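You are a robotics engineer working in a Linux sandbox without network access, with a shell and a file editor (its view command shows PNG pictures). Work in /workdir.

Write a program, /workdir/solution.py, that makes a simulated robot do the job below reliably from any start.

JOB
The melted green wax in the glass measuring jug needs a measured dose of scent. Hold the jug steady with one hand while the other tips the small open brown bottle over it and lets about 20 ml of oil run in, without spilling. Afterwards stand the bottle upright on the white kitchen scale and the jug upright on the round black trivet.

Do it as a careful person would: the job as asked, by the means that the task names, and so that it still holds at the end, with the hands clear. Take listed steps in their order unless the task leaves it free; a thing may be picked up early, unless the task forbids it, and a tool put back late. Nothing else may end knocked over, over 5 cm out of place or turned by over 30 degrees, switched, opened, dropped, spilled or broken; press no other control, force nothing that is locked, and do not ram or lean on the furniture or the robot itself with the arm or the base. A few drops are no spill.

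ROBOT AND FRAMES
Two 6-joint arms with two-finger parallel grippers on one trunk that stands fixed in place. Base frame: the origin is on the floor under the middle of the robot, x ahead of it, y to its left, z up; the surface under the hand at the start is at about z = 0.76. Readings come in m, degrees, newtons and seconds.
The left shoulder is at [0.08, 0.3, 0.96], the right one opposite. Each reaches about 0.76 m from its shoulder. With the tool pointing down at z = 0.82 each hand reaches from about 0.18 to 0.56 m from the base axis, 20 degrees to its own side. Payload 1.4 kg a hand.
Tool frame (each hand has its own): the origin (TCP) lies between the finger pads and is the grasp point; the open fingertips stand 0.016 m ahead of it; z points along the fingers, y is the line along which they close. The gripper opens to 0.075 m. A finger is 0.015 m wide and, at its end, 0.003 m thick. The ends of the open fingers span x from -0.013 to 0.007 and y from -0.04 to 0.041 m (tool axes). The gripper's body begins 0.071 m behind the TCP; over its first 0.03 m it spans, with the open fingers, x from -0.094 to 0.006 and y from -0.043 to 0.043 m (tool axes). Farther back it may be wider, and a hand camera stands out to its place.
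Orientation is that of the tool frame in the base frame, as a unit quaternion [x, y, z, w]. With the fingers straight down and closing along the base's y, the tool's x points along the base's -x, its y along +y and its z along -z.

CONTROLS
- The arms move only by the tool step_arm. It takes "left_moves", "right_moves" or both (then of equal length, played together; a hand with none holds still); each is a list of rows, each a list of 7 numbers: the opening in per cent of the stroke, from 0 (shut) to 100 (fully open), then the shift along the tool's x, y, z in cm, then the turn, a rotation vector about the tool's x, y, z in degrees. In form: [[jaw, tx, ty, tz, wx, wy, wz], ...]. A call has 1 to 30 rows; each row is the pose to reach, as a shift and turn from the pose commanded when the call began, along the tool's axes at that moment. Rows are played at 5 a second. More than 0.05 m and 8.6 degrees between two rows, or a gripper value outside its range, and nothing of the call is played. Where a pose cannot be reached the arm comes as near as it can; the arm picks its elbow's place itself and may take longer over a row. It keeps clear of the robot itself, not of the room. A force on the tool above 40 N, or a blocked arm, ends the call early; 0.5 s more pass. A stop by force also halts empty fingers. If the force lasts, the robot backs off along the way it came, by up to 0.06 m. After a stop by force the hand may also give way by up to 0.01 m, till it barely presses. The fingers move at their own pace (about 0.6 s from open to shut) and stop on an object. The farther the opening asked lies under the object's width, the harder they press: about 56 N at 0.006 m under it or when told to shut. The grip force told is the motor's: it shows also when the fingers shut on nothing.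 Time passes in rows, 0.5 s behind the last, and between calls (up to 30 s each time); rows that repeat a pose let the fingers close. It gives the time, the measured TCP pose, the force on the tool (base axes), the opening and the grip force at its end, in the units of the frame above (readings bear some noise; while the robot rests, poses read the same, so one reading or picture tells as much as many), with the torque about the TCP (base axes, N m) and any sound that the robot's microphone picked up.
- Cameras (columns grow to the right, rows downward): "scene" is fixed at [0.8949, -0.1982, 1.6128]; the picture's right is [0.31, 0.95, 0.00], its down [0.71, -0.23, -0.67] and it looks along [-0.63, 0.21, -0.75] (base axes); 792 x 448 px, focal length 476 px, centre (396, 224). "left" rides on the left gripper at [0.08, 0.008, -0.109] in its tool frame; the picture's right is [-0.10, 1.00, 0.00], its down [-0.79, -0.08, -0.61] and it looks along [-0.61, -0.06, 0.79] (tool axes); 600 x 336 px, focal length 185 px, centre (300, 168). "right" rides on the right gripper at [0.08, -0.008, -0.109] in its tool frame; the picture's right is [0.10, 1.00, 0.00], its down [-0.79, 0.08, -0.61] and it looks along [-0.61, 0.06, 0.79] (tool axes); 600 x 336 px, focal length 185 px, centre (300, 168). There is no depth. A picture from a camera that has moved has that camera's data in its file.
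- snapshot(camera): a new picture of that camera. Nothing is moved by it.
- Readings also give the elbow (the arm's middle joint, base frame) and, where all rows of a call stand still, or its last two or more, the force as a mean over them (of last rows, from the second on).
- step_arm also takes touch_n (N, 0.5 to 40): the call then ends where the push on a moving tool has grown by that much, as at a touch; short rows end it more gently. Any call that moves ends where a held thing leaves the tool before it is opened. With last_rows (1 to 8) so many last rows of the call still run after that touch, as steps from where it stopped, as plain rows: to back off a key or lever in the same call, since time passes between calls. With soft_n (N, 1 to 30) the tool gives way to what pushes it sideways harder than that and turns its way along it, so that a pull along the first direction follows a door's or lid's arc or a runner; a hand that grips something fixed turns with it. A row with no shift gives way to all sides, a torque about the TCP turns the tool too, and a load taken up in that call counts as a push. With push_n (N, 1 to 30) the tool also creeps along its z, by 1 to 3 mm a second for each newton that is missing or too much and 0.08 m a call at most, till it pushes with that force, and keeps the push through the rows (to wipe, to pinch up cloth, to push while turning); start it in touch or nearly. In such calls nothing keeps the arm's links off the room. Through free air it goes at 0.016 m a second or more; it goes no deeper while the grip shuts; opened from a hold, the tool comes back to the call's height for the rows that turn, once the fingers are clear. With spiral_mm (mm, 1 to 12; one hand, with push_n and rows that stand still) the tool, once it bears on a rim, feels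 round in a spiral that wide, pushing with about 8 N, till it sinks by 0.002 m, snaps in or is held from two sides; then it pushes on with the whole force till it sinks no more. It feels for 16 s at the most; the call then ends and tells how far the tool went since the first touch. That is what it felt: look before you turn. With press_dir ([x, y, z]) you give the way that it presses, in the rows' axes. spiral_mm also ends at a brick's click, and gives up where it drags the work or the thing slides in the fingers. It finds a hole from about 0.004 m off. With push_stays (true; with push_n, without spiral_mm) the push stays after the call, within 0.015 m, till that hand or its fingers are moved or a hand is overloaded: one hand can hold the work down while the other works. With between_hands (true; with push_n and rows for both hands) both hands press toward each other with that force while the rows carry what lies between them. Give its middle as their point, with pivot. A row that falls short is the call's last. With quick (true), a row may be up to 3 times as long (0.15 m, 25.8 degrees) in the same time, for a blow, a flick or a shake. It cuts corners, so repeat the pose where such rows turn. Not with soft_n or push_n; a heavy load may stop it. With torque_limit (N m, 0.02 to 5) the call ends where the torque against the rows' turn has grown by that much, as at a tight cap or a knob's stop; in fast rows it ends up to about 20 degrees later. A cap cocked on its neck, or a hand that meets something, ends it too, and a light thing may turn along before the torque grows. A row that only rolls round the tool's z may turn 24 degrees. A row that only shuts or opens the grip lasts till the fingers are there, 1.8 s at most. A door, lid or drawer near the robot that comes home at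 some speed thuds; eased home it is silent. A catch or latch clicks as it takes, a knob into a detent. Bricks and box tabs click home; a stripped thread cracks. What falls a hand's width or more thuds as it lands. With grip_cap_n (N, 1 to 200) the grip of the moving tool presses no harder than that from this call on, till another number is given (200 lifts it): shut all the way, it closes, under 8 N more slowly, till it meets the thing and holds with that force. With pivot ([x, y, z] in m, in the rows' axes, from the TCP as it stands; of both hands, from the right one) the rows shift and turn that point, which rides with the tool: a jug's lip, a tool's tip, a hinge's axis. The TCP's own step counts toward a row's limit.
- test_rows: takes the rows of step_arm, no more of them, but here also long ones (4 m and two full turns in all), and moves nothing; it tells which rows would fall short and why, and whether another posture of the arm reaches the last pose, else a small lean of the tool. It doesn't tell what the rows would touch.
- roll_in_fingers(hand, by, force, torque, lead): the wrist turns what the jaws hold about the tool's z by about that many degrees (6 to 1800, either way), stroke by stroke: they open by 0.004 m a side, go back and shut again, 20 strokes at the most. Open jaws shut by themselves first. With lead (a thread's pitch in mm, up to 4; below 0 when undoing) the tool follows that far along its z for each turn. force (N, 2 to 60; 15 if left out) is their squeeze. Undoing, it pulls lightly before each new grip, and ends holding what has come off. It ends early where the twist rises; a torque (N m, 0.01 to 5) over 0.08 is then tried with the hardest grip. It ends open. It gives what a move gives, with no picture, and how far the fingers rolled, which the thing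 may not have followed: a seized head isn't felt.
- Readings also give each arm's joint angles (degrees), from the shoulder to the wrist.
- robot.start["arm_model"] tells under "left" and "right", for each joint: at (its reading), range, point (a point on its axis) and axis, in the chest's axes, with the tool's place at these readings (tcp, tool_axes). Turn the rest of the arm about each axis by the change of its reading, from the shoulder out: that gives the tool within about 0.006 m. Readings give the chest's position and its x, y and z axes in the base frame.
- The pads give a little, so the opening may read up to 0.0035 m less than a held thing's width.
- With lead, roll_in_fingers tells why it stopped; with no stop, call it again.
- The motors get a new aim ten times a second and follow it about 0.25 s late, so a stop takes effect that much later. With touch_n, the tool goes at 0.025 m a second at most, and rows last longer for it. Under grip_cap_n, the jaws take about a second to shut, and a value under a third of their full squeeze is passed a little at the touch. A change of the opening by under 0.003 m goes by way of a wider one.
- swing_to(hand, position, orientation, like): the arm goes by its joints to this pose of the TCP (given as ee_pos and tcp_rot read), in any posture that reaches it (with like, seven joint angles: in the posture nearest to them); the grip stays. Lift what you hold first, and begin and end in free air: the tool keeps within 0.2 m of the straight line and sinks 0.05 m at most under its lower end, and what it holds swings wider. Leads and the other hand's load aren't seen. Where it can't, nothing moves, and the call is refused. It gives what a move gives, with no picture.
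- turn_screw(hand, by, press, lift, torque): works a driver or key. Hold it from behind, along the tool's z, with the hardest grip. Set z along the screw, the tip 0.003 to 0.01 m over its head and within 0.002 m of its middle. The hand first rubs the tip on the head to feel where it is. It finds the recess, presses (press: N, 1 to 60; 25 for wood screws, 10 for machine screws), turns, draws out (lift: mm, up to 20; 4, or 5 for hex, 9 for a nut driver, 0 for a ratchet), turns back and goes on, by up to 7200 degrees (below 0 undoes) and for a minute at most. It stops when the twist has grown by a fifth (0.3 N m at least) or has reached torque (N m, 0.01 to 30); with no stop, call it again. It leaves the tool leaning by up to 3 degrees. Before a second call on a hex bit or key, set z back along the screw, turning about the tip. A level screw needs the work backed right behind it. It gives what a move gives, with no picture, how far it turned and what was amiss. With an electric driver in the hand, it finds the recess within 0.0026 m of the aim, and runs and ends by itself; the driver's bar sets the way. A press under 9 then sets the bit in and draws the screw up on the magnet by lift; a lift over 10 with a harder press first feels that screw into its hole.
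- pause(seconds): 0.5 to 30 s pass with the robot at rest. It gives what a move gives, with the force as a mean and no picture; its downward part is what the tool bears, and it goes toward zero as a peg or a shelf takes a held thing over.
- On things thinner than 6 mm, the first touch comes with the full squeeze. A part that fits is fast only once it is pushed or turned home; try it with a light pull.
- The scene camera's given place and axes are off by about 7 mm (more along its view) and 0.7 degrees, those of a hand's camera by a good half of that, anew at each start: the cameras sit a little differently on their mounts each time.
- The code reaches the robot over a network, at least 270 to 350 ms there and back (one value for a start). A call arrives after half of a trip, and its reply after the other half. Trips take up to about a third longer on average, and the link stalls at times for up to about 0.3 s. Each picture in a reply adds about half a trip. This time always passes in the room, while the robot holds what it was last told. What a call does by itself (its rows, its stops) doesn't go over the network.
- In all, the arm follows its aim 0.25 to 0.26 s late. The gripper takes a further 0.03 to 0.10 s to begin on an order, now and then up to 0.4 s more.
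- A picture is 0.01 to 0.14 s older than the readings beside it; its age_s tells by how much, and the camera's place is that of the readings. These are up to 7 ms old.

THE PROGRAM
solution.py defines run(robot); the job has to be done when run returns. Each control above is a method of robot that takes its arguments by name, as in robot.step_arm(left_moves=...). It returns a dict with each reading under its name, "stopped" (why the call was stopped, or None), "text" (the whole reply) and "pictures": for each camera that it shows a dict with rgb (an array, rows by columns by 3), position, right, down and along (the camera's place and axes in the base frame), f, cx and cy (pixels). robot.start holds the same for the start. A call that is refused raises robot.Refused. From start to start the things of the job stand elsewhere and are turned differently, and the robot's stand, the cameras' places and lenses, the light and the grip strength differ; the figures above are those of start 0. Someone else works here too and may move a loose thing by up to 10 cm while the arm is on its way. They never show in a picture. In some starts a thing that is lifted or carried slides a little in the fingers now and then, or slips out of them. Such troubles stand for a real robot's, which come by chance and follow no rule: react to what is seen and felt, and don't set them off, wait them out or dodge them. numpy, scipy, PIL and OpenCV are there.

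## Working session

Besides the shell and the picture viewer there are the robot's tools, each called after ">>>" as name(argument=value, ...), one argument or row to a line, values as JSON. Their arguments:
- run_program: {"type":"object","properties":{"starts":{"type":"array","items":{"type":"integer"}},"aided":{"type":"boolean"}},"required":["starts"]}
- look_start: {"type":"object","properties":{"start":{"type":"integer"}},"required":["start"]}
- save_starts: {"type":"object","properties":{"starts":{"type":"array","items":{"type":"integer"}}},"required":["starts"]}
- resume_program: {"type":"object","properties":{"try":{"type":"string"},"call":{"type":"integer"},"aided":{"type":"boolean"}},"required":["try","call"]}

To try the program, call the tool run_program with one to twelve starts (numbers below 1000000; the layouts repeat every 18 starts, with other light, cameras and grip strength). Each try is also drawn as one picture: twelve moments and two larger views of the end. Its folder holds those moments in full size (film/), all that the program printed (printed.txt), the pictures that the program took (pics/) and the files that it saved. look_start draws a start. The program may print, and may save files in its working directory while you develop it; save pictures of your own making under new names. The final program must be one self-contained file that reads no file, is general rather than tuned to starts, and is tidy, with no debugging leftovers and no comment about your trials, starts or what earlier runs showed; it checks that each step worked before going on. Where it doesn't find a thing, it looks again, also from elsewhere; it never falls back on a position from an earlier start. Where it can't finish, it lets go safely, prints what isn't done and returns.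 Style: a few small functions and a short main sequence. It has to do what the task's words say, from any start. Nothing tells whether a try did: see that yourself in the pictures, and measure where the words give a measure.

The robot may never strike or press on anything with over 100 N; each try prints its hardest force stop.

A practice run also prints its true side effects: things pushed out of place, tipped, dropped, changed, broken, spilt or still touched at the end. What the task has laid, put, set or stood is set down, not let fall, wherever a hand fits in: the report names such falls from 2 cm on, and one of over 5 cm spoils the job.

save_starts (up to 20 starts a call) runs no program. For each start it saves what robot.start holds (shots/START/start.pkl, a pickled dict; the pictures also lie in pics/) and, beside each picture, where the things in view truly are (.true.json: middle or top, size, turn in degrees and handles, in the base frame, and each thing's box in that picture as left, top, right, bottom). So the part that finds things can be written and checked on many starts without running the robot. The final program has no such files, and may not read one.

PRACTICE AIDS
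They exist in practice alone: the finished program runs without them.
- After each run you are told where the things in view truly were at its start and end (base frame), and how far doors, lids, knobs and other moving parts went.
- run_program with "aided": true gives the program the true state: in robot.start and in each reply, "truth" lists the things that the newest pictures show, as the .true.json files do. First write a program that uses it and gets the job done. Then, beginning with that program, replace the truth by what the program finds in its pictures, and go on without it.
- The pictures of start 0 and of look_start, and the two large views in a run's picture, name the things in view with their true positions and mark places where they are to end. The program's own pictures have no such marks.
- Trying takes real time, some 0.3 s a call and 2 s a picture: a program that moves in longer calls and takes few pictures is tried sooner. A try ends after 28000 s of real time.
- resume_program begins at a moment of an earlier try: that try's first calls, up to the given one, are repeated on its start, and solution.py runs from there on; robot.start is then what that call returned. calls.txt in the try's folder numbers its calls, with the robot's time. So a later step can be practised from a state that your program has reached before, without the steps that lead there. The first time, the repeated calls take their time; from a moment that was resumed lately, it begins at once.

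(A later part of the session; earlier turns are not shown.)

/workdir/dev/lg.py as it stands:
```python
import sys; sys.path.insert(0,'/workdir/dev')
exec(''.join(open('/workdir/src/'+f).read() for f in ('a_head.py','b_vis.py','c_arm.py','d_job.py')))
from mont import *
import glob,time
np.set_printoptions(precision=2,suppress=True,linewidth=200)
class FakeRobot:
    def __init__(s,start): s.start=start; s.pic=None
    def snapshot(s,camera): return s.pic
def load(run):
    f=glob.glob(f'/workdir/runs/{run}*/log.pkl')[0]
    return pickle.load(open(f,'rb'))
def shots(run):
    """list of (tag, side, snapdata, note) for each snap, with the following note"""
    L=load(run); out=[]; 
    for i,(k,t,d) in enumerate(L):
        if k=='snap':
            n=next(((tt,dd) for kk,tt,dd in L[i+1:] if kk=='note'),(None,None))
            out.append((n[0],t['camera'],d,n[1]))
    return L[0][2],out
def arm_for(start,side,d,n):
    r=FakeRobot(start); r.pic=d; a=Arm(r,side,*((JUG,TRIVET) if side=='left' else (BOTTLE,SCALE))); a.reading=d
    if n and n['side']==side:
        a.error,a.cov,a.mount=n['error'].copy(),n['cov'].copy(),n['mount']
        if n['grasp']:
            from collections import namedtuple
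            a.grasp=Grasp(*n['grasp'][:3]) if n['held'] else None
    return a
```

```bash
cd /workdir && sed -n 1,420p solution.py
```

```text
"""Dose the melted wax with about 20 ml of scent, then put the bottle on the scale and the jug on the trivet.

The right hand holds the bottle, the left hand holds the jug by its handle. Things are found by fitting
their outlines to the hand cameras' pictures. The dose is metered by the bottle's tilt: the left camera
shows where the oil begins to run, and each degree beyond that lets a known amount out.
Lengths are in metres, angles in degrees; a place is (x, y, z, yaw) in the base frame.
"""
from collections import namedtuple
from contextlib import suppress
from copy import copy
from itertools import islice, product

import cv2
import numpy as np
from scipy.ndimage import gaussian_filter1d, map_coordinates
from scipy.optimize import least_squares
from scipy.spatial.transform import Rotation, Slerp

TABLE = 0.76
UP = np.array([0.0, 0.0, 1.0])


class Trouble(Exception):
    """A step could not be done."""


class Lost(Trouble):
    """A thing is not to be seen from anywhere."""


class Slipped(Trouble):
    """The thing in this arm's hand is no longer held as it was taken."""

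    def __init__(self, arm):
        super().__init__(f"the {arm.load.name} slipped in the fingers")
        self.arm = arm


# ---------------------------------------------------------------- geometry

def turn(axis, degrees):
    return Rotation.from_rotvec(np.radians(degrees) * np.asarray(axis, float)).as_matrix()


def toward(azimuth):
    return turn(UP, azimuth)[:, 0]


def azimuth_of(vector):
    return np.degrees(np.arctan2(vector[..., 1], vector[..., 0]))


def wrapped(degrees):
    return (degrees + 180) % 360 - 180


def attitude(heading, pitch):
    """Tool axes with the fingers raised by pitch from straight down, toward the heading."""
    return turn(UP, heading) @ turn([0, 1, 0], 180 - pitch)


def placed(points, place):
    """Points of a thing's own frame in the base frame, for one place or for an array of places."""
    place = np.asarray(place, float)[..., None, :]
    cos, sin = np.cos(np.radians(place[..., 3])), np.sin(np.radians(place[..., 3]))
    x, y, z = points.T
    return np.stack([cos * x - sin * y, sin * x + cos * y, z + 0 * cos], -1) + place[..., :3]


def rings(*profile):
    """Points of a turned body, from (radius, height) pairs."""
    angles = np.linspace(0, 2 * np.pi, 60, endpoint=False)
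    return np.vstack([np.c_[r * np.cos(angles), r * np.sin(angles), z + 0 * angles] for r, z in profile])


def apart(place, other):
    return np.linalg.norm((place - other)[..., :2], axis=-1)


def ramp(values, low, high):
    return np.clip((values - low) / (high - low), 0, 1)


def grid(place, **spans):
    """Places round the given one; each of x, y, z and yaw may have a (half width, step)."""
    axes = [np.arange(-round(half / step), round(half / step) + 1) * step
            for half, step in (spans.get(name, (0, 1)) for name in ('x', 'y', 'z', 'yaw'))]
    return np.stack(np.meshgrid(*axes, indexing='ij'), -1).reshape(-1, 4) + place


# ---------------------------------------------------------------- the things' shapes and looks

# parts: convex point sets; likeness: how much a pixel's colour, set against the table's, is the thing's;
# least: the score that counts as a sighting; contrast: the mix of red, green and blue that is higher
# inside its outline than outside; round: alike from all sides; grip, width: where the pads hold it.
Thing = namedtuple('Thing', 'name parts likeness least contrast round grip width', defaults=(None, None))

SURE = 0.45  # a thing counts as found when this share of its outline lies on edges
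WAX_HEIGHT, WAX_RADIUS = 0.044, 0.040
RIM_HEIGHT, RIM_RADIUS = 0.098, 0.051
BOTTLE_HEIGHT, STAND_HEIGHT = 0.113, 0.018

JUG = Thing('jug', [rings((WAX_RADIUS, WAX_HEIGHT))],
            lambda light, warm, green: ramp(light, -0.4, -0.9) * (0.3 + 0.7 * ramp(green, 0.22, 0.42)),
            0.2, (-1, 0, 0), True, np.array([0.071, 0, 0.085]), 0.012)
BOTTLE = Thing('bottle', [rings((0.018, 0), (0.021, 0.004), (0.021, 0.075), (0.019, 0.082), (0.012, 0.096)),
                          rings((0.0105, 0.096), (0.0105, BOTTLE_HEIGHT))],
               lambda light, warm, green: ramp(warm, 0.1, 0.5) * ramp(green, -0.05, -0.25),
               0.2, (0, 0, -1), True, np.array([-0.005, 0, 0.052]), 0.041)
TRIVET = Thing('trivet', [rings((0.073, STAND_HEIGHT), (0.075, 0.015), (0.075, 0.012), (0.073, 0.0095))],
               lambda light, warm, green: ramp(light + 0.8 * warm, -0.25, -0.65),
               0.4, (-1, 0, 0), True)
SCALE = Thing('scale', [np.vstack([rings((0.018, STAND_HEIGHT), (0.018, 0.009))[::3] + [x, y, 0]
                                   for x, y in product(np.linspace(-0.092, 0.092, 7), (-0.067, 0, 0.067))])],
              lambda light, warm, green: ramp(light, -0.05, 0.25) * ramp(warm, -0.05, -0.2),
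              0.35, (0, 0, 0.7), False)
JUG_FOOT = rings((0.035, 0.004), (WAX_RADIUS, WAX_HEIGHT))
SPOUT_DRIP = np.linspace([-0.046, 0, 0.059], [-0.061, 0, 0.097], 14)
HANDLE_BEND = np.array([[0.081, 0, 0.085], [0.084, 0, 0.083], [0.086, 0, 0.079]])
FINGERTIP = np.array([[-0.027, 0.0381, -0.0145], [-0.0063, 0.0381, 0.0161], [0.0065, 0.0381, 0.016],
                      [0.0073, 0.0401, 0.016], [0.0086, 0.0442, -0.0132]])
FINGER = np.vstack([FINGERTIP, [[-0.051, 0.0381, -0.05], [0.012, 0.058, -0.05], [0.012, 0.06, -0.062]]])
FINGERTIPS = Thing('fingertips', [FINGERTIP, FINGERTIP * [1, -1, 1]],
                   lambda light, warm, green: ramp(light, 0, -0.7), 0.3, (-1, 0, 0), False)


# ---------------------------------------------------------------- seeing

class View:
    """A picture with its camera; only so many of its rows are looked at."""

    def __init__(self, picture, rows=1000):
        self.rgb = picture['rgb'].astype(np.float32)
        self.at = np.array(picture['position'], float)
        self.axes = np.array([picture['right'], picture['down'], picture['along']], float)
        self.f, self.centre = picture['f'], np.array([picture['cx'], picture['cy']]) - 0.5
        self.clear = np.ones(self.rgb.shape[:2], np.float32)
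        self.clear[rows:] = 0
        table = grid([0.47, 0, TABLE, 0], x=(0.15, 0.01), y=(0.5, 0.02))[:, :3]
        table = table[(table - self.at) @ self.axes[2] > 0.03]
        shown = self.cover(table) * self.clear if len(table) else 0 * self.clear
        self.table_colour = np.median(self.rgb[(shown if shown.any() else self.clear) > 0], 0)

    def shift(self, error, about):
        """Move the camera by error: a shift, and a rotation vector about the given point."""
        rotation = Rotation.from_rotvec(error[3:]).as_matrix()
        self.at, self.axes = about + error[:3] + rotation @ (self.at - about), self.axes @ rotation.T

    def project(self, points):
        local = (points - self.at) @ self.axes.T
        return local[..., :2] / np.maximum(local[..., 2:], 1e-3) * self.f + self.centre

    @staticmethod
    def sample(image, pixels):
        return map_coordinates(image, [pixels[..., 1], pixels[..., 0]], order=1)

    def cover(self, points):
        """The pixels that a convex body covers, as ones among zeros."""
        hull = cv2.convexHull(np.int32(np.clip(self.project(points), -5000, 5000)))
        return cv2.fillConvexPoly(np.zeros_like(self.clear), hull, 1)

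    def hide(self, points):
        """Mark what lies behind a convex body as unseen."""
        self.clear *= 1 - cv2.dilate(self.cover(points), np.ones((5, 5)))

    def likeness(self, thing):
        ratios = (cv2.GaussianBlur(self.rgb, (0, 0), 0.8) + 8) / (self.table_colour + 8)
        red, green, blue = np.moveaxis(np.log(ratios), 2, 0)
        return thing.likeness((red + green + blue) / 3, red - blue, green - red).astype(np.float32)

    def outline(self, thing, place, spacing=2.0):
        """Points on the thing's silhouette (in its own frame) and their outward normals in the picture."""
        loops = []
        for part in thing.parts:
            part = part[(placed(part, place) - self.at) @ self.axes[2] > 0.02]
            if len(part) > 3:
                pixels = np.float32(self.project(placed(part, place)))
                corners = cv2.convexHull(pixels, clockwise=False, returnPoints=False)[:, 0]
                loops.append((part[np.r_[corners, corners[0]]], pixels[corners]))
        points, normals = [np.zeros((0, 3))], [np.zeros((0, 2))]
        for loop, hull in loops:
            run = np.r_[0, np.cumsum(np.linalg.norm(np.roll(hull, -1, 0) - hull, axis=1))]
            marks = np.linspace(0, run[-1], int(np.clip(run[-1] / spacing, 24, 240)), endpoint=False)
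            on = np.stack([np.interp(marks, run, coordinate) for coordinate in loop.T], 1)
            pixels = self.project(placed(on, place))
            along = np.roll(pixels, -1, 0) - np.roll(pixels, 1, 0)
            others = [other for _, other in loops if other is not hull]
            outer = [all(cv2.pointPolygonTest(other, tuple(pixel), True) < -1 for other in others) for pixel in pixels]
            points.append(on[outer])
            normals.append((along[:, ::-1] * [1, -1] / (np.linalg.norm(along, axis=1, keepdims=True) + 1e-9))[outer])
        return np.vstack(points), np.vstack(normals)

    def edges(self, thing, place, reach):
        """Outline points, the pixels of the strongest edge within reach of each, normals and weights."""
        points, normals = self.outline(thing, place)
        pixels = self.project(placed(points, place))
        width = int(max(2, reach))
        offsets = np.arange(-2 * reach - width, 2 * reach + width + 1) / 2
        lines = pixels[:, None] + offsets[:, None] * normals[:, None]
        signal = self.rgb @ np.float32(thing.contrast) / self.table_colour.mean()
        profiles = np.mean([self.sample(signal, lines + k * normals[:, None, ::-1] * [1, -1]) for k in (-1, 0, 1)], 0)
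        kernel = np.r_[np.ones(width), 0, -np.ones(width)] / width
        steps = np.lib.stride_tricks.sliding_window_view(profiles, len(kernel), axis=1) @ kernel
        offsets = offsets[width:-width]
        best = 1 + np.argmax((steps * np.exp(-0.3 * (offsets / reach) ** 2))[:, 1:-1], 1)
        before, peak, after = (steps[np.arange(len(best)), best + k] for k in (-1, 0, 1))
        bend = np.minimum(before - 2 * peak + after, -1e-6)
        offset = offsets[best] + np.clip(0.25 * (before - after) / bend, -0.5, 0.5)
        seen = self.sample(self.clear, lines).min(1, initial=1) > 0.99
        if thing is JUG:
            rays = self.at - placed(points, place)
            through = placed(points, place) + rays * (RIM_HEIGHT - WAX_HEIGHT) / rays[:, 2:]
            seen &= apart(through, place[:3]) < RIM_RADIUS - 0.006
        return points[seen], (pixels + offset[:, None] * normals)[seen], normals[seen], ramp(peak, 0.02, 0.15)[seen]

    def scores(self, thing, places):
        """For each place, how much more the inside of the outline looks like the thing than the outside."""
        middle = np.mean(places, 0)
        points, normals = self.outline(thing, middle, 6.0)
        if len(points) == 0:
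            return np.zeros(len(places))
        size = np.ptp(np.vstack(thing.parts)[:, 0])
        across = (normals @ self.axes[:2]) @ turn(UP, middle[3]) * np.clip(0.08 * size, 0.002, 0.01)
        places = np.array(places)
        if thing.round:
            places[:, 3] = middle[3] + azimuth_of(places[:, :3] - self.at) - azimuth_of(middle[:3] - self.at)
        inside, outside = (self.project(placed(points + side * across, places)) for side in (-1, 1))
        likeness, seen = self.likeness(thing), self.sample(self.clear, inside) * self.sample(self.clear, outside)
        gain = (self.sample(likeness, inside) - self.sample(likeness, outside)) * seen
        return gain.sum(1) / np.maximum(seen.sum(1), 0.6 * len(points))

    def peaks(self, thing, places):
        """The best few places at which the thing seems to be, well apart from each other."""
        scores = self.scores(thing, places)
        for _ in range(3):
            if scores.max() > thing.least:
                best = places[scores.argmax()]
                scores[apart(places, best) < 0.03] = 0
                yield best

    def handle_scores(self, jug):
        """For each whole degree, the signs that the jug's handle points that way.

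        The signs are the handle's dark bend and, opposite, the green run of wax under the spout.
        """
        self.hide(placed(JUG_FOOT, jug))
        places = np.c_[np.tile(jug[:3], (360, 1)), np.arange(360)]
        red, green, blue = np.moveaxis(np.log(cv2.GaussianBlur(self.rgb, (0, 0), 0.6) + 15), 2, 0)

        def stands_out(image, points, shifts, fully):
            pixels = np.array([self.project(placed(points + shift, places)) for shift in [0, *shifts, *-shifts]])
            middle, *around = self.sample(image, pixels)
            return np.mean(ramp(middle - np.max(around, 0), 0, fully) * self.sample(self.clear, pixels).min(0), 1)

        return (stands_out(2 * green - red - blue, SPOUT_DRIP, np.array([[0, 0.007, 0]]), 0.2)
                + 0.4 * stands_out(-red, HANDLE_BEND, np.array([[0.016, 0, 0], [0, 0.014, 0]]), 0.6))

    def wax(self):
        """The pixels that show the wax through the jug's mouth; the view is in the jug's own frame."""
        return self.cover(rings((WAX_RADIUS - 0.005, WAX_HEIGHT))) * self.cover(rings((RIM_RADIUS - 0.009, RIM_HEIGHT)))

    def spots(self):
        """The number of the wax's pixels that lie in pale green spots, as floating oil makes them."""
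        red, green, _ = np.moveaxis(self.rgb / self.table_colour, 2, 0)
        pale = cv2.morphologyEx(cv2.GaussianBlur(green, (0, 0), 0.8), cv2.MORPH_TOPHAT, np.ones((15, 15)))
        return np.sum((pale * self.wax() > 0.12) & (green > 1.25 * red))

    def specks(self, earlier):
        """The number of the wax's pixels that differ from an earlier view, as they do while oil falls."""
        now, before = (view.rgb.mean(2) / view.table_colour.mean() for view in (self, earlier))
        near = np.ones((5, 5))
        change = np.maximum(now - cv2.dilate(before, near), cv2.erode(before, near) - now)
        return np.sum(change * self.wax() > 0.1)


def fit(view, guesses, spread, reaches, camera_cov=1e-10 * np.eye(6), about=np.zeros(3)):
    """Fit things' places and the camera's error to the edges in a view, and move the view's camera by that.

    Returns the places, the share of each outline that met an edge, the error and its covariance.
    """
    things, start = [thing for thing, _ in guesses], np.array([place for _, place in guesses], float)
    whiten, camera = np.linalg.inv(np.linalg.cholesky(camera_cov)), (view.at, view.axes)
    unknown = np.zeros(6 + start.size)

    def apply(unknown):
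        view.at, view.axes = camera
        view.shift(unknown[:6], about)
        return start + unknown[6:].reshape(start.shape) * spread

    def misses(unknown):
        return [((view.project(placed(points, place)) - pixels) * normals).sum(1)
                for (points, pixels, normals, _), place in zip(found, apply(unknown))]

    def residuals(unknown):
        miss = np.concatenate(misses(unknown)) / (0.25 * reach)
        weights = np.concatenate([edges[3] for edges in found])
        return np.r_[0.6 * weights * np.sign(miss) * np.sqrt(np.log1p(miss ** 2)), whiten @ unknown[:6], unknown[6:]]

    for reach in reaches:
        found = [view.edges(thing, place, reach) for thing, place in zip(things, apply(unknown))]
        solution = least_squares(residuals, unknown, x_scale='jac', max_nfev=12)
        unknown = solution.x
    shares = [np.sum((np.abs(miss) < 1) & (weights > 0.5)) / max(len(miss), 40)
              for miss, (*_, weights) in zip(misses(unknown), found)]
    return apply(unknown), shares, unknown[:6], np.linalg.inv(solution.jac.T @ solution.jac)[:6, :6]


# ---------------------------------------------------------------- moving

CAMERA = np.array([0.08, 0, -0.109])  # in the tool frame
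HOVER, STRIDE = 0.015, 0.03           # loads travel this low and in steps this short, so that a slip does no harm

Grasp = namedtuple('Grasp', 'offset axes width')  # the held thing's foot and axes in the tool frame, the grip's width


def bottle_slid(view, guess, grasp):
    """The grasp that a view in the bottle's frame shows, where that fits it clearly better than the known one."""
    offset, inner, width = grasp
    guess, pads = guess * [0, 0, 1, 0], -offset @ inner
    fixed, free = (np.diag(spread) ** 2 / 1e6 for spread in ([1, 1, 0.5, 10, 10, 1], [8, 2, 8, 20, 200, 1]))  # mm, mrad
    _, (unmoved,), _, _ = fit(copy(view), [(BOTTLE, np.zeros(4))], np.zeros(4), (2, 2), fixed, pads)
    _, (moved,), error, _ = fit(view, [(BOTTLE, guess)], np.zeros(4), (7, 5, 3, 2, 2), free, pads)
    slide, turned = (guess[:3] - error[:3]) * [1, 0, 1], inner @ turn([0, 1, 0], -np.degrees(error[4]))
    if moved < max(SURE, unmoved + (0.2 if abs(slide[2]) < 0.008 else 0)):
        return grasp
    return Grasp(turned @ (slide - pads), turned, width)


def jug_swung(view, guess, grasp):
    """The grasp that a view in the jug's frame shows: it may have swung down between the pads."""
    offset, inner, width = grasp
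    (slide,), (share,), _, _ = fit(view, [(JUG, guess)], [0.006, 0.003, 0.006, 0], (7, 5, 3, 2, 2))
    foot, seen, angles = offset @ inner, view.project(slide[:3] + WAX_HEIGHT * UP), np.arange(-45, 0, 0.5)
    swung = view.project(np.array([turn([0, 1, 0], angle) @ (foot + WAX_HEIGHT * UP) - foot for angle in angles]))
    angle = angles[np.linalg.norm(swung - seen, axis=1).argmin()]
    if share < SURE or angle > -3.5:
        return grasp
    turned = inner @ turn([0, 1, 0], angle)
    return Grasp(turned @ foot, turned, width)


class Arm:
    """One arm with its camera. Its poses are true ones: the readings corrected by what the pictures showed.

    The correction has twelve numbers with a covariance: an offset for each joint, and a further shift and
    turn of the hand. Each picture of things that stand level on the table improves them.
    """

    def __init__(self, robot, side, load, stand):
        self.robot, self.side, self.load, self.stand, self.reading = robot, side, load, stand, robot.start
        self.jaw, self.mount, self.grasp, self.seen = 100, np.zeros(3), None, {}
        self.scene_offset, self.poured = None, 0  # the scene camera's error at the stand; ml let out so far
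        model, joints = robot.start['arm_model'][side], [0, 1, 3, 4, 5, 6]
        chest = np.array(robot.start['chest position'])
        self.home, self.limits, self.axes = (np.array(model[key], float)[joints] for key in ('at', 'range', 'axis'))
        self.pivots = np.array(model['point'])[joints] + chest
        self.tool = np.array(model['tcp']) + chest, Rotation.from_matrix(np.transpose(model['tool_axes'])).as_matrix()
        self.error = np.zeros(12)
        self.cov = np.diag(np.r_[np.radians([1, 1, 1.2, 4, 2, 2.5]), [0.004] * 3, np.radians([0.5] * 3)] ** 2)

    def forward(self, angles):
        """The tool's position and axes at these joint angles, and the Jacobian."""
        rotation, shift, lines = np.eye(3), np.zeros(3), []
        for axis, pivot, angle in zip(self.axes, self.pivots, angles - self.home):
            lines.append((rotation @ axis, rotation @ pivot + shift))
            step = turn(axis, angle)
            rotation, shift = rotation @ step, shift + rotation @ (pivot - step @ pivot)
        position, (axes, pivots) = rotation @ self.tool[0] + shift, np.swapaxes(lines, 0, 1)
        return position, rotation @ self.tool[1], np.vstack([np.cross(axes, position - pivots).T, axes.T])

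    def solve(self, position, axes):
        """Joint angles for a pose and their least distance from a limit (negative: out of reach)."""
        angles, weight = self.home.copy(), np.repeat([1, 0.2], 3)
        for _ in range(50):
            at, facing, jacobian = self.forward(angles)
            miss = weight * np.r_[position - at, Rotation.from_matrix(axes @ facing.T).as_rotvec()]
            if np.linalg.norm(miss) < 5e-4:
                angles = wrapped(angles - self.limits.mean(1)) + self.limits.mean(1)
                return angles, np.min([angles - self.limits[:, 0], self.limits[:, 1] - angles])
            jacobian *= weight[:, None]
            step = np.degrees(jacobian.T @ np.linalg.solve(jacobian @ jacobian.T + 1e-4 * np.eye(6), miss))
            angles += step * min(1, 20 / np.abs(step).max())
            angles[2] = np.clip(angles[2], *self.limits[2])
        return angles, -np.inf

    def margin(self, *poses):
        return min(self.solve(*pose)[1] for pose in poses)

    def bearing(self, place):
        """The direction from the shoulder to a place."""
        return azimuth_of(place[:3] - self.pivots[0])

    def effect(self, angles=None):
        """The matrix that turns the twelve error numbers into the hand's shift and turn."""
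        jacobian = self.forward(self.angles if angles is None else angles)[2]
        jacobian[:3] -= self.forward(self.home)[2][:3]
        return np.hstack([jacobian, np.eye(6)])

    def read_pose(self):
        position, quaternion = self.reading[self.side + '_ee_pos'], self.reading[self.side + '_tcp_rot']
        return np.array(position), Rotation.from_quat(quaternion).as_matrix()

    def pose(self):
        (position, axes), error = self.read_pose(), self.effect() @ self.error
        return position + error[:3], Rotation.from_rotvec(error[3:]).as_matrix() @ axes

    @property
    def angles(self):
        return np.delete(self.reading[self.side + '_joint angles'], 2)

    @property
    def width(self):
        return self.reading[self.side + '_grip_width']

    def play(self, rows, **options):
        moves = [[self.jaw, *map(float, row)] for row in rows]
        self.reading = self.robot.step_arm(**{self.side + '_moves': moves}, **options)
        if self.grasp and self.width < self.grasp.width - 0.005:
            raise Slipped(self)
        if self.reading['stopped']:
```

```bash
cd /workdir && sed -n 420,903p solution.py
```

```text
        if self.reading['stopped']:
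            raise Trouble(f"the {self.side} arm was stopped: {self.reading['stopped']}")

    def follow(self, poses, speed=0.15):
        """Go smoothly through the poses, at about that many metres a second."""
        path = [self.read_pose()]
        for position, axes in poses:
            error = self.effect(self.solve(position, axes)[0]) @ self.error
            path.append((position - error[:3], Rotation.from_rotvec(-error[3:]).as_matrix() @ axes))
        positions, turns = np.array([pose[0] for pose in path]), Rotation.from_matrix([pose[1] for pose in path])
        shifts, angles = np.linalg.norm(np.diff(positions, axis=0), axis=1), (turns[1:] * turns[:-1].inv()).magnitude()
        run = np.r_[0, np.cumsum(np.maximum(shifts, 0.25 * angles) + 1e-6)]
        count = int(np.ceil(run[-1] / speed * 5 * np.pi / 2)) + 1
        marks = np.minimum(run[-1] * (1 - np.cos(np.linspace(0, np.pi, count + 1))) / 2, run[-1])
        positions, turns = np.stack([np.interp(marks, run, x) for x in positions.T], 1), Slerp(run, turns)(marks)
        for first in range(0, count, 30):
            rest, back = slice(first + 1, first + 31), turns[first].inv()
            self.play(np.c_[100 * back.apply(positions[rest] - positions[first]),
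                            (back * turns[rest]).as_rotvec(degrees=True)])
        self.cov[6:, 6:] += np.diag(np.repeat([0.005, 0.012], 3) ** 2) * run[-1]

    def move(self, position, axes, within=0.006, speed=0.15):
        """Go to a pose, and make up for what the soft joints leave undone."""
        for _ in range(5):
            self.follow([(position, axes)], speed)
            at, facing = self.pose()
            if max(np.linalg.norm(at - position), 0.12 * Rotation.from_matrix(axes @ facing.T).magnitude()) < within:
                break

    def swing(self, position, axes):
        """Go straight to a viewpoint. The hand turns as if all joints turned evenly, so that none meets its limit."""
        points = np.linspace(self.pose()[0], position, 5)[1:]
        postures = np.linspace(self.angles, self.solve(position, axes)[0], 5)[1:]
        self.follow([(point, self.forward(angles)[1]) for point, angles in zip(points, postures)])

    def rise(self, height):
        """Go straight up to that height of the tool, if it is lower."""
        position, axes = self.pose()
        if position[2] < height:
            self.move(np.r_[position[:2], height], axes, within=0.012)

    def grip(self, jaw):
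        self.jaw, self.grasp = jaw, None
        self.play(np.zeros((4, 6)), grip_cap_n=70)

    def view(self):
        """A new picture, with its camera where it is thought to be and the gripper masked."""
        view = View(self.robot.snapshot(camera=self.side)['pictures'][self.side], rows=222)
        position, axes = self.read_pose()
        view.at += axes @ self.mount
        for side in (1, -1):
            view.hide((FINGER + [0, (self.width - 0.075) / 2, 0]) * [1, side, 1] @ axes.T + position)
        view.shift(self.effect() @ self.error, position)
        return view

    def find_mount(self):
        """Find where the camera really sits on the hand from the open fingertips, against two backgrounds."""
        view, (position, axes) = View(self.robot.snapshot(camera=self.side)['pictures'][self.side]), self.read_pose()
        view.rgb = np.maximum(view.rgb, self.robot.start['pictures'][self.side]['rgb'])
        view.at, view.axes = (view.at - position) @ axes, view.axes @ axes
        shifts = grid(np.zeros(4), x=(0.008, 0.001), y=(0.008, 0.001), z=(0.016, 0.004))
        shifts[:, :3] = shifts[:, :3] @ view.axes
        guess = shifts[view.scores(FINGERTIPS, shifts).argmax()]
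        (shift,), (share,), _, _ = fit(view, [(FINGERTIPS, guess)], [0.005, 0.005, 0.005, 0], (4, 3, 2, 2))
        if share > SURE:
            self.mount = -shift[:3]

    def surface(self, places, margin=0.0):
        """The height of what lies under the places or within the margin of them: table, trivet or scale."""
        trivet, scale = (self.seen.get(name, np.full(4, 9.0)) for name in ('trivet', 'scale'))
        over_scale = np.abs((places - scale)[..., :3] @ turn(UP, scale[3])[:, :2]) < np.add((0.11, 0.085), margin)
        return TABLE + STAND_HEIGHT * (over_scale.all(-1) | (apart(places, trivet) < 0.075 + margin))

    def locate(self, view, guesses, span_x, span_y=None):
        """Find things near their guessed places, and learn the arm's error from them."""
        effect, (position, axes), camera = self.effect(), self.pose(), (view.at, view.axes)
        before, step = effect @ self.cov @ effect.T, 0.004 if span_x < 0.1 else 0.006
        if self.grasp:
            body = JUG_FOOT if self.load is JUG else BOTTLE.parts[0]
            view.hide((body @ self.grasp.axes.T + self.grasp.offset) @ axes.T + position)

        def fitted(sightings):
            view.at, view.axes = camera
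            return fit(view, sightings, [0.05, 0.05, 0, 8], (7, 5, 3, 2, 2), before, position)

        found = []
        for thing, guess in guesses:
            view.at, view.axes = camera
            places = grid(guess, x=(span_x, step), y=(span_y or span_x, step))
            if thing.width:
                places[:, 2] = np.maximum(guess[2], self.surface(places))
            peaks = list(view.peaks(thing, places))
            found += islice(((thing, peak) for peak in peaks if fitted([(thing, peak)])[1][0] > SURE), 1)
        while found:
            places, shares, error, after = fitted(found)
            if min(shares) > SURE:
                gain = self.cov @ effect.T @ np.linalg.inv(before)
                self.error, self.cov = self.error + gain @ error, self.cov - gain @ (before - after) @ gain.T
                found = {thing.name: place for (thing, _), place in zip(found, places)}
                self.seen |= found
                return found
            found.pop(np.argmin(shares))
        return {}

    def watch_stand(self):
        """Keep up with the scale or trivet, should it be moved, by what the scene camera shows of it."""
        view, known = View(self.robot.snapshot(camera='scene')['pictures']['scene']), self.seen[self.stand.name]
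        expected = known - (0 if self.scene_offset is None else self.scene_offset)

        def sighting(guess):
            (place,), (share,), _, _ = fit(view, [(self.stand, guess)], [0.015, 0.015, 0, 8], (5, 3, 2, 2))
            return share - 0.15 * (apart(place, expected) > 0.025), place

        share, place = sighting(expected)
        if share < 0.7:
            others = map(sighting, view.peaks(self.stand, grid(expected, x=(0.13, 0.006), y=(0.13, 0.006))))
            share, place = max([(share, place), *others], key=lambda found: found[0])
        if share > SURE:
            if self.scene_offset is None:
                self.scene_offset = (known - place) * (apart(known, place) < 0.045)
            if apart(place + self.scene_offset, known) > 0.025:
                self.seen[self.stand.name] = place + self.scene_offset

    def take(self, place):
        """Shut the fingers on the load that stands at that place; the pads centre it and set it square."""
        self.grip(0)
        if abs(self.width - self.load.width) > 0.005:
            raise Trouble(f"the fingers missed the {self.load.name}")
        position, axes = self.pose()
        up, side = UP @ axes * [1, 0, 1], np.sign(toward(place[3] + 90) @ axes) * [0, 1, 0]
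        up /= np.linalg.norm(up)
        self.grasp = Grasp((place[:3] - position) @ axes * [1, 0, 1], np.c_[np.cross(side, up), side, up], self.width)

    def check_grip(self):
        """See how far the load has slid, and allow for it. Returns the view in the load's own frame."""
        self.play(np.zeros((1, 6)))
        view, (position, axes), (offset, inner, _) = self.view(), self.pose(), self.grasp
        view.at, view.axes = ((view.at - position) @ axes - offset) @ inner, view.axes @ axes @ inner
        places = grid([0, 0, -0.02, 0], x=(0.024, 0.004), z=(0.04, 0.002))
        guess = places[view.scores(self.load, places).argmax()]
        offset, inner, _ = self.grasp = (jug_swung if self.load is JUG else bottle_slid)(view, guess, self.grasp)
        if np.linalg.norm(offset @ inner + self.load.grip) > 0.014 or not 40 < np.degrees(np.arccos(-inner[2, 2])) < 62:
            raise Slipped(self)
        return view

    def place_of_held(self):
        position, axes = self.pose()
        return np.r_[position + axes @ self.grasp.offset, azimuth_of(axes @ self.grasp.axes[:, 0])]

    def tilt_of_held(self):
        return np.degrees(np.arccos(min(1, UP @ self.pose()[1] @ self.grasp.axes[:, 2])))

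    def pose_to_hold(self, place, tilt=np.eye(3)):
        """The tool's pose that puts the load at a place, tilted about its foot."""
        axes = tilt @ turn(UP, place[3]) @ self.grasp.axes.T
        return place[:3] - axes @ self.grasp.offset, axes

    def carry_toward(self, goal):
        """Carry the load one stride toward the goal, just clear of what lies under it. True once it is there."""
        here = self.place_of_held()
        way = np.r_[(goal - here)[:2], 0, wrapped(goal[3] - here[3])]
        step = here + way / max(1, apart(goal, here) / STRIDE, abs(way[3]) / 15)
        height = self.surface(np.array([here, step]), 0.05).max() + HOVER
        if here[2] < height - 0.005:
            step = here.copy()
        elif apart(goal, here) < 0.008 and abs(way[3]) < 5 and here[2] < height + 0.006 and self.tilt_of_held() < 3:
            return True
        step[2] = max(height, here[2] - STRIDE)
        self.follow([self.pose_to_hold(step)], 0.05)
        return False

# ---------------------------------------------------------------- finding and taking

VIEWPOINTS = {  # x, y, heading, pitch
    'left': [(0.40, 0.22, -15, 5), (0.34, 0.12, 0, 0), (0.41, 0.08, -30, 14),
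             (0.34, 0.33, -25, 5), (0.47, 0.2, -10, 15)],
    'right': [(0.40, -0.16, 20, 15), (0.40, -0.05, 10, 10), (0.34, -0.26, 30, 10), (0.33, -0.1, 10, 5)]}
BOTTLE_PITCH = 55
HOLD_PITCH, HOLD_TURN = -46, 116  # the jug is carried from the side, its handle turned this far left of the arm


def survey(arm):
    """Look over the table from above, from one viewpoint after another, till load and stand are found."""
    for x, y, heading, pitch in 2 * VIEWPOINTS[arm.side]:
        arm.rise(TABLE + 0.19)
        arm.swing(np.array([x, y, TABLE + 0.24]), attitude(heading, pitch))
        if not arm.mount.any():
            arm.find_mount()
        guesses = [(thing, np.array([0.44, y, TABLE, 0])) for thing in (arm.load, TRIVET, SCALE)]
        found = arm.locate(arm.view(), guesses, 0.19, 0.36)
        if arm.load.name in found and arm.stand.name in arm.seen and arm.mount.any():
            return found[arm.load.name]
    raise Lost(f"cannot see the {(arm.load if arm.stand.name in arm.seen else arm.stand).name}")


def see_again(arm, view, place, span):
    """The load's place as a nearer view shows it."""
    found = arm.locate(view, [(arm.load, place)], span)
    if not found:
        raise Trouble(f"the {arm.load.name} is not where it should be")
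    return np.r_[found[arm.load.name][:3], place[3]]


def grip_point(thing, place):
    return place[:3] + turn(UP, place[3]) @ thing.grip


def take_bottle(arm):
    """Grip the bottle round its body."""
    bottle = survey(arm)
    bottle[3] = arm.bearing(bottle)
    axes = attitude(bottle[3], BOTTLE_PITCH)
    arm.move(grip_point(BOTTLE, bottle) - 0.13 * axes[:, 2] + 0.06 * UP, axes, within=0.015)
    for gap in (0.13, 0.08, 0.04, 0):
        arm.move(grip_point(BOTTLE, bottle) - gap * axes[:, 2], axes, within=0.004 + gap / 12, speed=0.08)
        bottle = see_again(arm, arm.view(), bottle, 0.012 + gap / 6)
    arm.take(bottle)


def clear_best(scores):
    """The direction with the best score, if it stands well above all others."""
    best = np.argmax(gaussian_filter1d(scores, 2, mode='wrap'))
    return best if scores[best] > scores[np.abs(wrapped(np.arange(360) - best)) > 20].max() + 0.25 else None


def find_jug(arm):
    """The jug's place with its handle's direction, from as many close views as it takes."""
    jug, scores = survey(arm), np.zeros(360)
    for count, (swing, distance) in enumerate([(-30, 0.24), (35, 0.24), (0, 0.21), (-60, 0.26), (70, 0.26)]):
        attitudes = [attitude(arm.bearing(jug) + swing, pitch) for pitch in range(-16, 41, 8)]
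        in_view = CAMERA + distance * turn([0, 1, 0], -22)[:, 2]
        poses = [(jug[:3] + WAX_HEIGHT * UP - axes @ in_view, axes) for axes in attitudes]
        arm.move(*max(poses, key=lambda pose: min(8, arm.margin(pose))), within=0.03)
        view = arm.view()
        found = arm.locate(view, [(JUG, jug)], 0.12)
        if found:
            scores *= apart(found['jug'], jug) < 0.03
            jug = found['jug']
            scores += view.handle_scores(jug)
            if count and clear_best(scores) is not None:
                return np.r_[jug[:3], clear_best(scores)]
    raise Trouble("cannot see the jug's handle")


def handle_pose(jug, pitch, reverse=False, above=0.0):
    """The pose that pinches the handle's top bar; reversed, the hand faces the other way."""
    return grip_point(JUG, jug) + above * UP, attitude(jug[3] + 180 * reverse, pitch)


def take_handle(arm, jug, pitch, reverse=False):
    """Come down over the handle, looking at the jug on the way, and grip it. Returns the jug's place."""
    position, axes = arm.pose()
    over = handle_pose(jug, 10 if reverse else pitch, reverse, 0.07)
    headings = [wrapped(azimuth_of(facing[:, 1]) - 90 - arm.bearing(jug)) for facing in (axes, over[1])]
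    halfway = (position + over[0]) / 2 + 0.01 * UP, attitude(arm.bearing(jug) + np.mean(headings), max(pitch, 10))
    arm.follow([halfway, over])
    arm.move(*over, within=0.01, speed=0.08)
    view = arm.view()
    jug = see_again(arm, view, jug, 0.03)
    handle = clear_best(view.handle_scores(jug))
    if handle is not None:
        if abs(wrapped(handle - jug[3])) > 20:
            raise Trouble("the jug's handle is not where it should be")
        jug[3] += wrapped(handle - jug[3])
    for above in (0.04, 0):
        arm.move(*handle_pose(jug, pitch, reverse, above), within=0.003 + above / 10, speed=0.08)
        if not reverse:
            jug = see_again(arm, arm.view(), jug, 0.012)
    arm.take(jug)
    return jug


def turning_path(arm, jug, reverse):
    """Places through which the jug turns, beside the trivet, till its handle points to the left."""
    goal = np.array([np.clip(jug[0], 0.38, 0.47), max(jug[1], arm.seen['trivet'][1] + 0.15), TABLE, 0])
    goal[3] = arm.bearing(goal) + HOLD_TURN - 5
    most = 60 if reverse else 300
    way = np.r_[(goal - jug)[:3], most - (jug[3] - goal[3] + most) % 360]
    return [jug + way * np.r_[[min(1, 3 * share)] * 3, share] for share in np.linspace(0, 1, 13)]


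def turn_jug(arm, jug):
    """Turn the jug round by its handle, gripped from above in whichever way the arm can follow."""
    def room(style):
        poses = [handle_pose(place, *style) for place in turning_path(arm, jug, style[1])[::3]]
        return min(6, arm.margin(handle_pose(jug, *style, 0.07), *poses))

    pitch, reverse = max([(10, False), (20, False), (27, True), (27, False), (35, True)], key=room)
    path = turning_path(arm, take_handle(arm, jug, pitch, reverse), reverse)
    arm.follow([arm.pose_to_hold(place + [0, 0, 0.018, 0]) for place in path], 0.1)
    set_down(arm, TABLE)
    return path[-1]


def take_jug(arm):
    """Grip the jug's handle from the side, after turning the jug where that needs it."""
    jug = find_jug(arm)
    if arm.margin(handle_pose(jug, HOLD_PITCH), handle_pose(jug, HOLD_PITCH, above=0.07)) < 5:
        jug = turn_jug(arm, jug)
    take_handle(arm, jug, HOLD_PITCH)


# ---------------------------------------------------------------- carrying and putting down

def spot_on_stand(arm, farthest=0.7):
    """The place for the arm's load on the scale's pan or on the trivet, but no farther ahead than given."""
    place = arm.seen[arm.stand.name]
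    middle = place[:3] + STAND_HEIGHT * UP + (0.012 * toward(place[3]) if arm.stand is SCALE else 0)
    middle[0] = min(middle[0], farthest)
    return np.r_[middle, arm.bearing(middle) + (HOLD_TURN if arm.load is JUG else 0)]


def hold_over_stand(arm, farthest=0.7):
    """Take the load, if need be, and carry it till it hangs just over its stand."""
    if not arm.grasp:
        (take_jug if arm.load is JUG else take_bottle)(arm)
    for _ in range(35):
        arm.watch_stand()
        if arm.carry_toward(spot_on_stand(arm, farthest)):
            return
        arm.check_grip()
    raise Trouble(f"the {arm.load.name} cannot be brought over the {arm.stand.name}")


def set_down(arm, height):
    """Lower the load onto a surface, till its lowest edge is there or it stops sinking, and let go."""
    gaps = []
    while True:
        gaps.append(arm.place_of_held()[2] - height)
        if gaps[-1] < 0.0015 * arm.tilt_of_held() or (len(gaps) > 6 and gaps[-7] - gaps[-1] < 0.001):
            return let_go(arm)
        arm.play([np.r_[-0.4 * UP @ arm.pose()[1], 0, 0, 0]] * 2)


def let_go(arm):
    """Open the fingers and draw the hand away, back from the bottle or up from the jug."""
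    arm.grip(100)
    position, axes = arm.pose()
    if arm.load is BOTTLE and position[2] < TABLE + 0.15:
        arm.move(position - 0.09 * axes[:, 2], axes, within=0.02, speed=0.08)
    arm.rise(TABLE + 0.17)


def put_on_stand(arm):
    """Stand the load on the scale or the trivet, and see that it stands there."""
    hold_over_stand(arm)
    if arm.load is JUG and arm.locate(arm.view(), [(TRIVET, arm.seen['trivet'])], 0.04):
        hold_over_stand(arm)
    place = spot_on_stand(arm)
    heading = arm.bearing(place)
    set_down(arm, place[2])
    for back, height in ((0.11, 0.17), (0.06, 0.2), (0.14, 0.22)):
        arm.rise(TABLE + 0.2)
        arm.swing(place[:3] - back * toward(heading) + height * UP, attitude(heading, 8))
        found = arm.locate(arm.view(), [(arm.load, place), (arm.stand, arm.seen[arm.stand.name])], 0.06)
        if arm.load.name in found and apart(found[arm.load.name], spot_on_stand(arm)) < 0.035:
            return
    raise Trouble(f"the {arm.load.name} is not seen standing on the {arm.stand.name}")


def put_down(arm):
    """Stand what the hand still holds on the first flat spot on the way to its stand, and let go."""
    if arm.grasp and arm.load is BOTTLE and 0.01 < arm.width < BOTTLE.width - 0.005:
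        arm.grasp = Grasp(-0.1 * arm.grasp.axes[:, 2], arm.grasp.axes, arm.width)  # held by its neck
    if not arm.grasp or arm.width < arm.grasp.width - 0.005:
        return let_go(arm)
    for _ in range(20):
        here = arm.place_of_held()
        if here[2] < arm.surface(here, -0.035) + 0.025 and arm.surface(here, -0.035) == arm.surface(here, 0.04):
            break
        arm.carry_toward(spot_on_stand(arm))
    set_down(arm, arm.surface(here))


# ---------------------------------------------------------------- pouring

DOSE, PER_DEGREE = 20, 3.6    # in ml; once the oil runs, each further degree of tilt lets that much out
DRY_TILT, LAST_TILT = 72, 95  # between these tilts the jug is watched for oil
SPOTS, DROPS = 40, 15         # so many of the wax's pixels show the first oil, and so many change when more follows
POUR_REACH = 0.47             # the farthest ahead that the bottle can be tipped over the jug


def pour_pose(arm, jug, tilt):
    """The tool's pose with the bottle tipped that far and its lip over the jug, clear of the other hand."""
    height, back = (np.interp(tilt, [0, 30, 50, 60, 70, 78, 85], values) for values in (
        [0.14, 0.115, 0.08, 0.067, 0.056, 0.048, 0.04], [0.09, 0.05, 0.025, 0.012, 0.01, 0.01, 0.01]))
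    tipped, way = turn(toward(jug[3] + 147), tilt), toward(jug[3] + 57)
    lip = jug[:3] + (RIM_HEIGHT + height) * UP - back * way
    return arm.pose_to_hold(np.r_[lip - tipped @ (BOTTLE_HEIGHT * UP + 0.009 * way), jug[3] + 12], tipped)


def tip(arm, jug, goal):
    """Tip the bottle over the jug, forward or back, to that tilt."""
    tilts = np.linspace(arm.tilt_of_held(), goal, 8)[1:]
    arm.follow([pour_pose(arm, jug, tilt) for tilt in tilts], 0.08)


def settled_view(left):
    """A view of the wax once it has had time to settle; sloshing wax glints much like oil."""
    left.play(np.zeros((12, 6)))
    return left.check_grip()


def let_run(left, right, jug):
    """Tip the bottle on in small steps till the dose is out. The steps count while oil is seen to fall."""
    view, running, changed, unseen = left.check_grip(), False, 0, []
    for _ in range(80):
        tilt, missing = right.tilt_of_held(), (DOSE - right.poured) / PER_DEGREE
        if missing < 0.25:
            return right.play(np.zeros((25, 6)))
        if tilt > LAST_TILT:
            break
        right.follow([pour_pose(right, jug, tilt + np.clip(missing / 2, 0.3, 1 if running else 0.5))], 0.05)
        gained = (right.tilt_of_held() - tilt) * PER_DEGREE
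        right.poured += gained * running
        earlier, grasp, view = view, left.grasp, left.check_grip()
        if left.grasp is not grasp:  # the jug has swung in the fingers, so this view tells nothing
            view = settled_view(left)
        elif running:
            unseen = [] if view.specks(earlier) else [*unseen, gained]
            if len(unseen) > 1:  # the oil has stopped
                right.poured, running, changed, unseen = right.poured - sum(unseen), False, 0, []
        else:
            changed += view.specks(earlier)
            running = changed > DROPS if right.poured else view.spots() > SPOTS and settled_view(left).spots() > SPOTS
            right.poured += gained / 2 * running
    raise Trouble(f"only about {right.poured:.0f} ml are seen to run into the jug")


def dose(left, right):
    """Hold the jug in the air over the trivet and let the dose of oil run in."""
    hold_over_stand(right)
    hold_over_stand(left, POUR_REACH)
    jug = left.place_of_held()
    right.check_grip()
    right.rise(right.pose()[0][2] + 0.04)
    right.move(*pour_pose(right, jug, 0), within=0.01, speed=0.1)
    try:
        for tilt in (45, DRY_TILT - 3):
            right.check_grip()
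            tip(right, jug, tilt)
            right.locate(right.view(), [(TRIVET, left.seen['trivet'])], 0.03)
        right.move(*pour_pose(right, jug, DRY_TILT), within=0.004, speed=0.05)
        right.check_grip()
        let_run(left, right, jug)
    finally:
        tip(right, jug, 0)


# ---------------------------------------------------------------- the job

def make_room(left, right, trouble):
    """After a trouble: the bottle leaves the jug's side, a load that slipped is put down, empty hands draw away."""
    slipped = trouble.arm if isinstance(trouble, Slipped) else None
    if right.grasp and right is not slipped:
        hold_over_stand(right)
    for arm in (right, left):
        if arm is slipped or not arm.grasp:
            put_down(arm)


def run(robot):
    left, right = Arm(robot, 'left', JUG, TRIVET), Arm(robot, 'right', BOTTLE, SCALE)
    steps = {"dose the wax": lambda: dose(left, right),
             "stand the bottle on the scale": lambda: put_on_stand(right),
             "stand the jug on the trivet": lambda: put_on_stand(left)}
    trouble = None
    for _ in range(20):
        try:
            if trouble:
                make_room(left, right, trouble)
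            for name in list(steps):
                steps[name]()
                del steps[name]
            return
        except (Trouble, robot.Refused) as error:
            trouble = error
            print(f"Trouble: {trouble}")
            if isinstance(trouble, Lost):
                break
    for arm in (right, left):
        with suppress(Trouble, robot.Refused):
            put_down(arm)
    print("Not done: " + "; ".join(steps))
```

```bash
cd /workdir && cat dev/displays.py && ls dev runs
```

```text
# montage of the scale displays from the last right-camera picture of each run: python3 dev/displays.py 021
exec(open('/workdir/dev/lg.py').read())
import os,json
from PIL import Image
ims=[];lab=[]
for pre in sys.argv[1:]:
  for f in sorted(glob.glob(f'/workdir/runs/{pre}*'),key=lambda f:int(f.split('start')[-1])):
    p=sorted(glob.glob(f+'/pics/*_right.png'))[-1]
    im=np.array(Image.open(p).convert('RGB'))
    crop=im[60:260,150:450]
    ims.append(cv2.resize(crop,None,fx=1.4,fy=1.4,interpolation=cv2.INTER_CUBIC)); lab.append(os.path.basename(f)[4:])
mont(ims,'/tmp/m.png',3,lab)
dev:
__pycache__
an.py
an2.py
arr.py
arr2.py
arr3.py
avg.py
build.py
cal.py
campose.py
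clear.py
clear2.py
clear3.py
collect1.py
displays.py
displays_026.png
downs.py
ed.py
exp_grip.py
fing.py
fing2.py
fr.py
hd.py
inhand.py
inhand2.py
inhand3.py
inhand4.py
inhand5.py
jugcases.py
kin.py
layouts.pkl
lg.py
mont.py
mot.py
moved.py
onset.py
pourload.py
pourpics.py
pourplan.py
pourset.py
reach.py
showc.py
slip69.py
solution_v2.py
solution_v3.py
solution_v4.py
splash.py
src_ctx2
src_ctx3
src_ctx5
src_ctx6
steps.py
sumry.py
t1.py
t2.py
t3.py
t4.py
t5.py
truecam.py
v0.py
z_empty.py
z_inject.py

runs:
002_start1
003_start1
004_start1
005_start0
007_start15
007_start9
008_start15
008_start9
009_start14
010_start11
011_start19
011_start29
012_start44
012_start47
013_start44
014_start44
015_start0
015_start11
015_start17
015_start44
016_start44
017_start2
017_start3
017_start4
017_start44
017_start5
017_start6
018_start10
018_start12
018_start13
018_start16
018_start27
018_start32
018_start7
018_start8
019_start10
019_start27
019_start33
019_start37
019_start44
019_start61
020_start40
020_start47
021_start1008
021_start1009
021_start1010
021_start1011
021_start1012
021_start1013
021_start1014
021_start1015
021_start1016
022_start1017
022_start1018
022_start1019
022_start1020
022_start1021
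022_start1022
022_start1023
022_start1024
022_start1025
023_start1022
023_start1025
024_start1026
024_start1027
024_start1028
024_start1029
024_start1030
024_start1031
024_start1032
024_start1033
024_start1034
025_start1008
026_start1035
026_start1036
026_start1037
026_start1038
026_start1039
026_start1040
026_start1041
026_start1042
026_start1043
```

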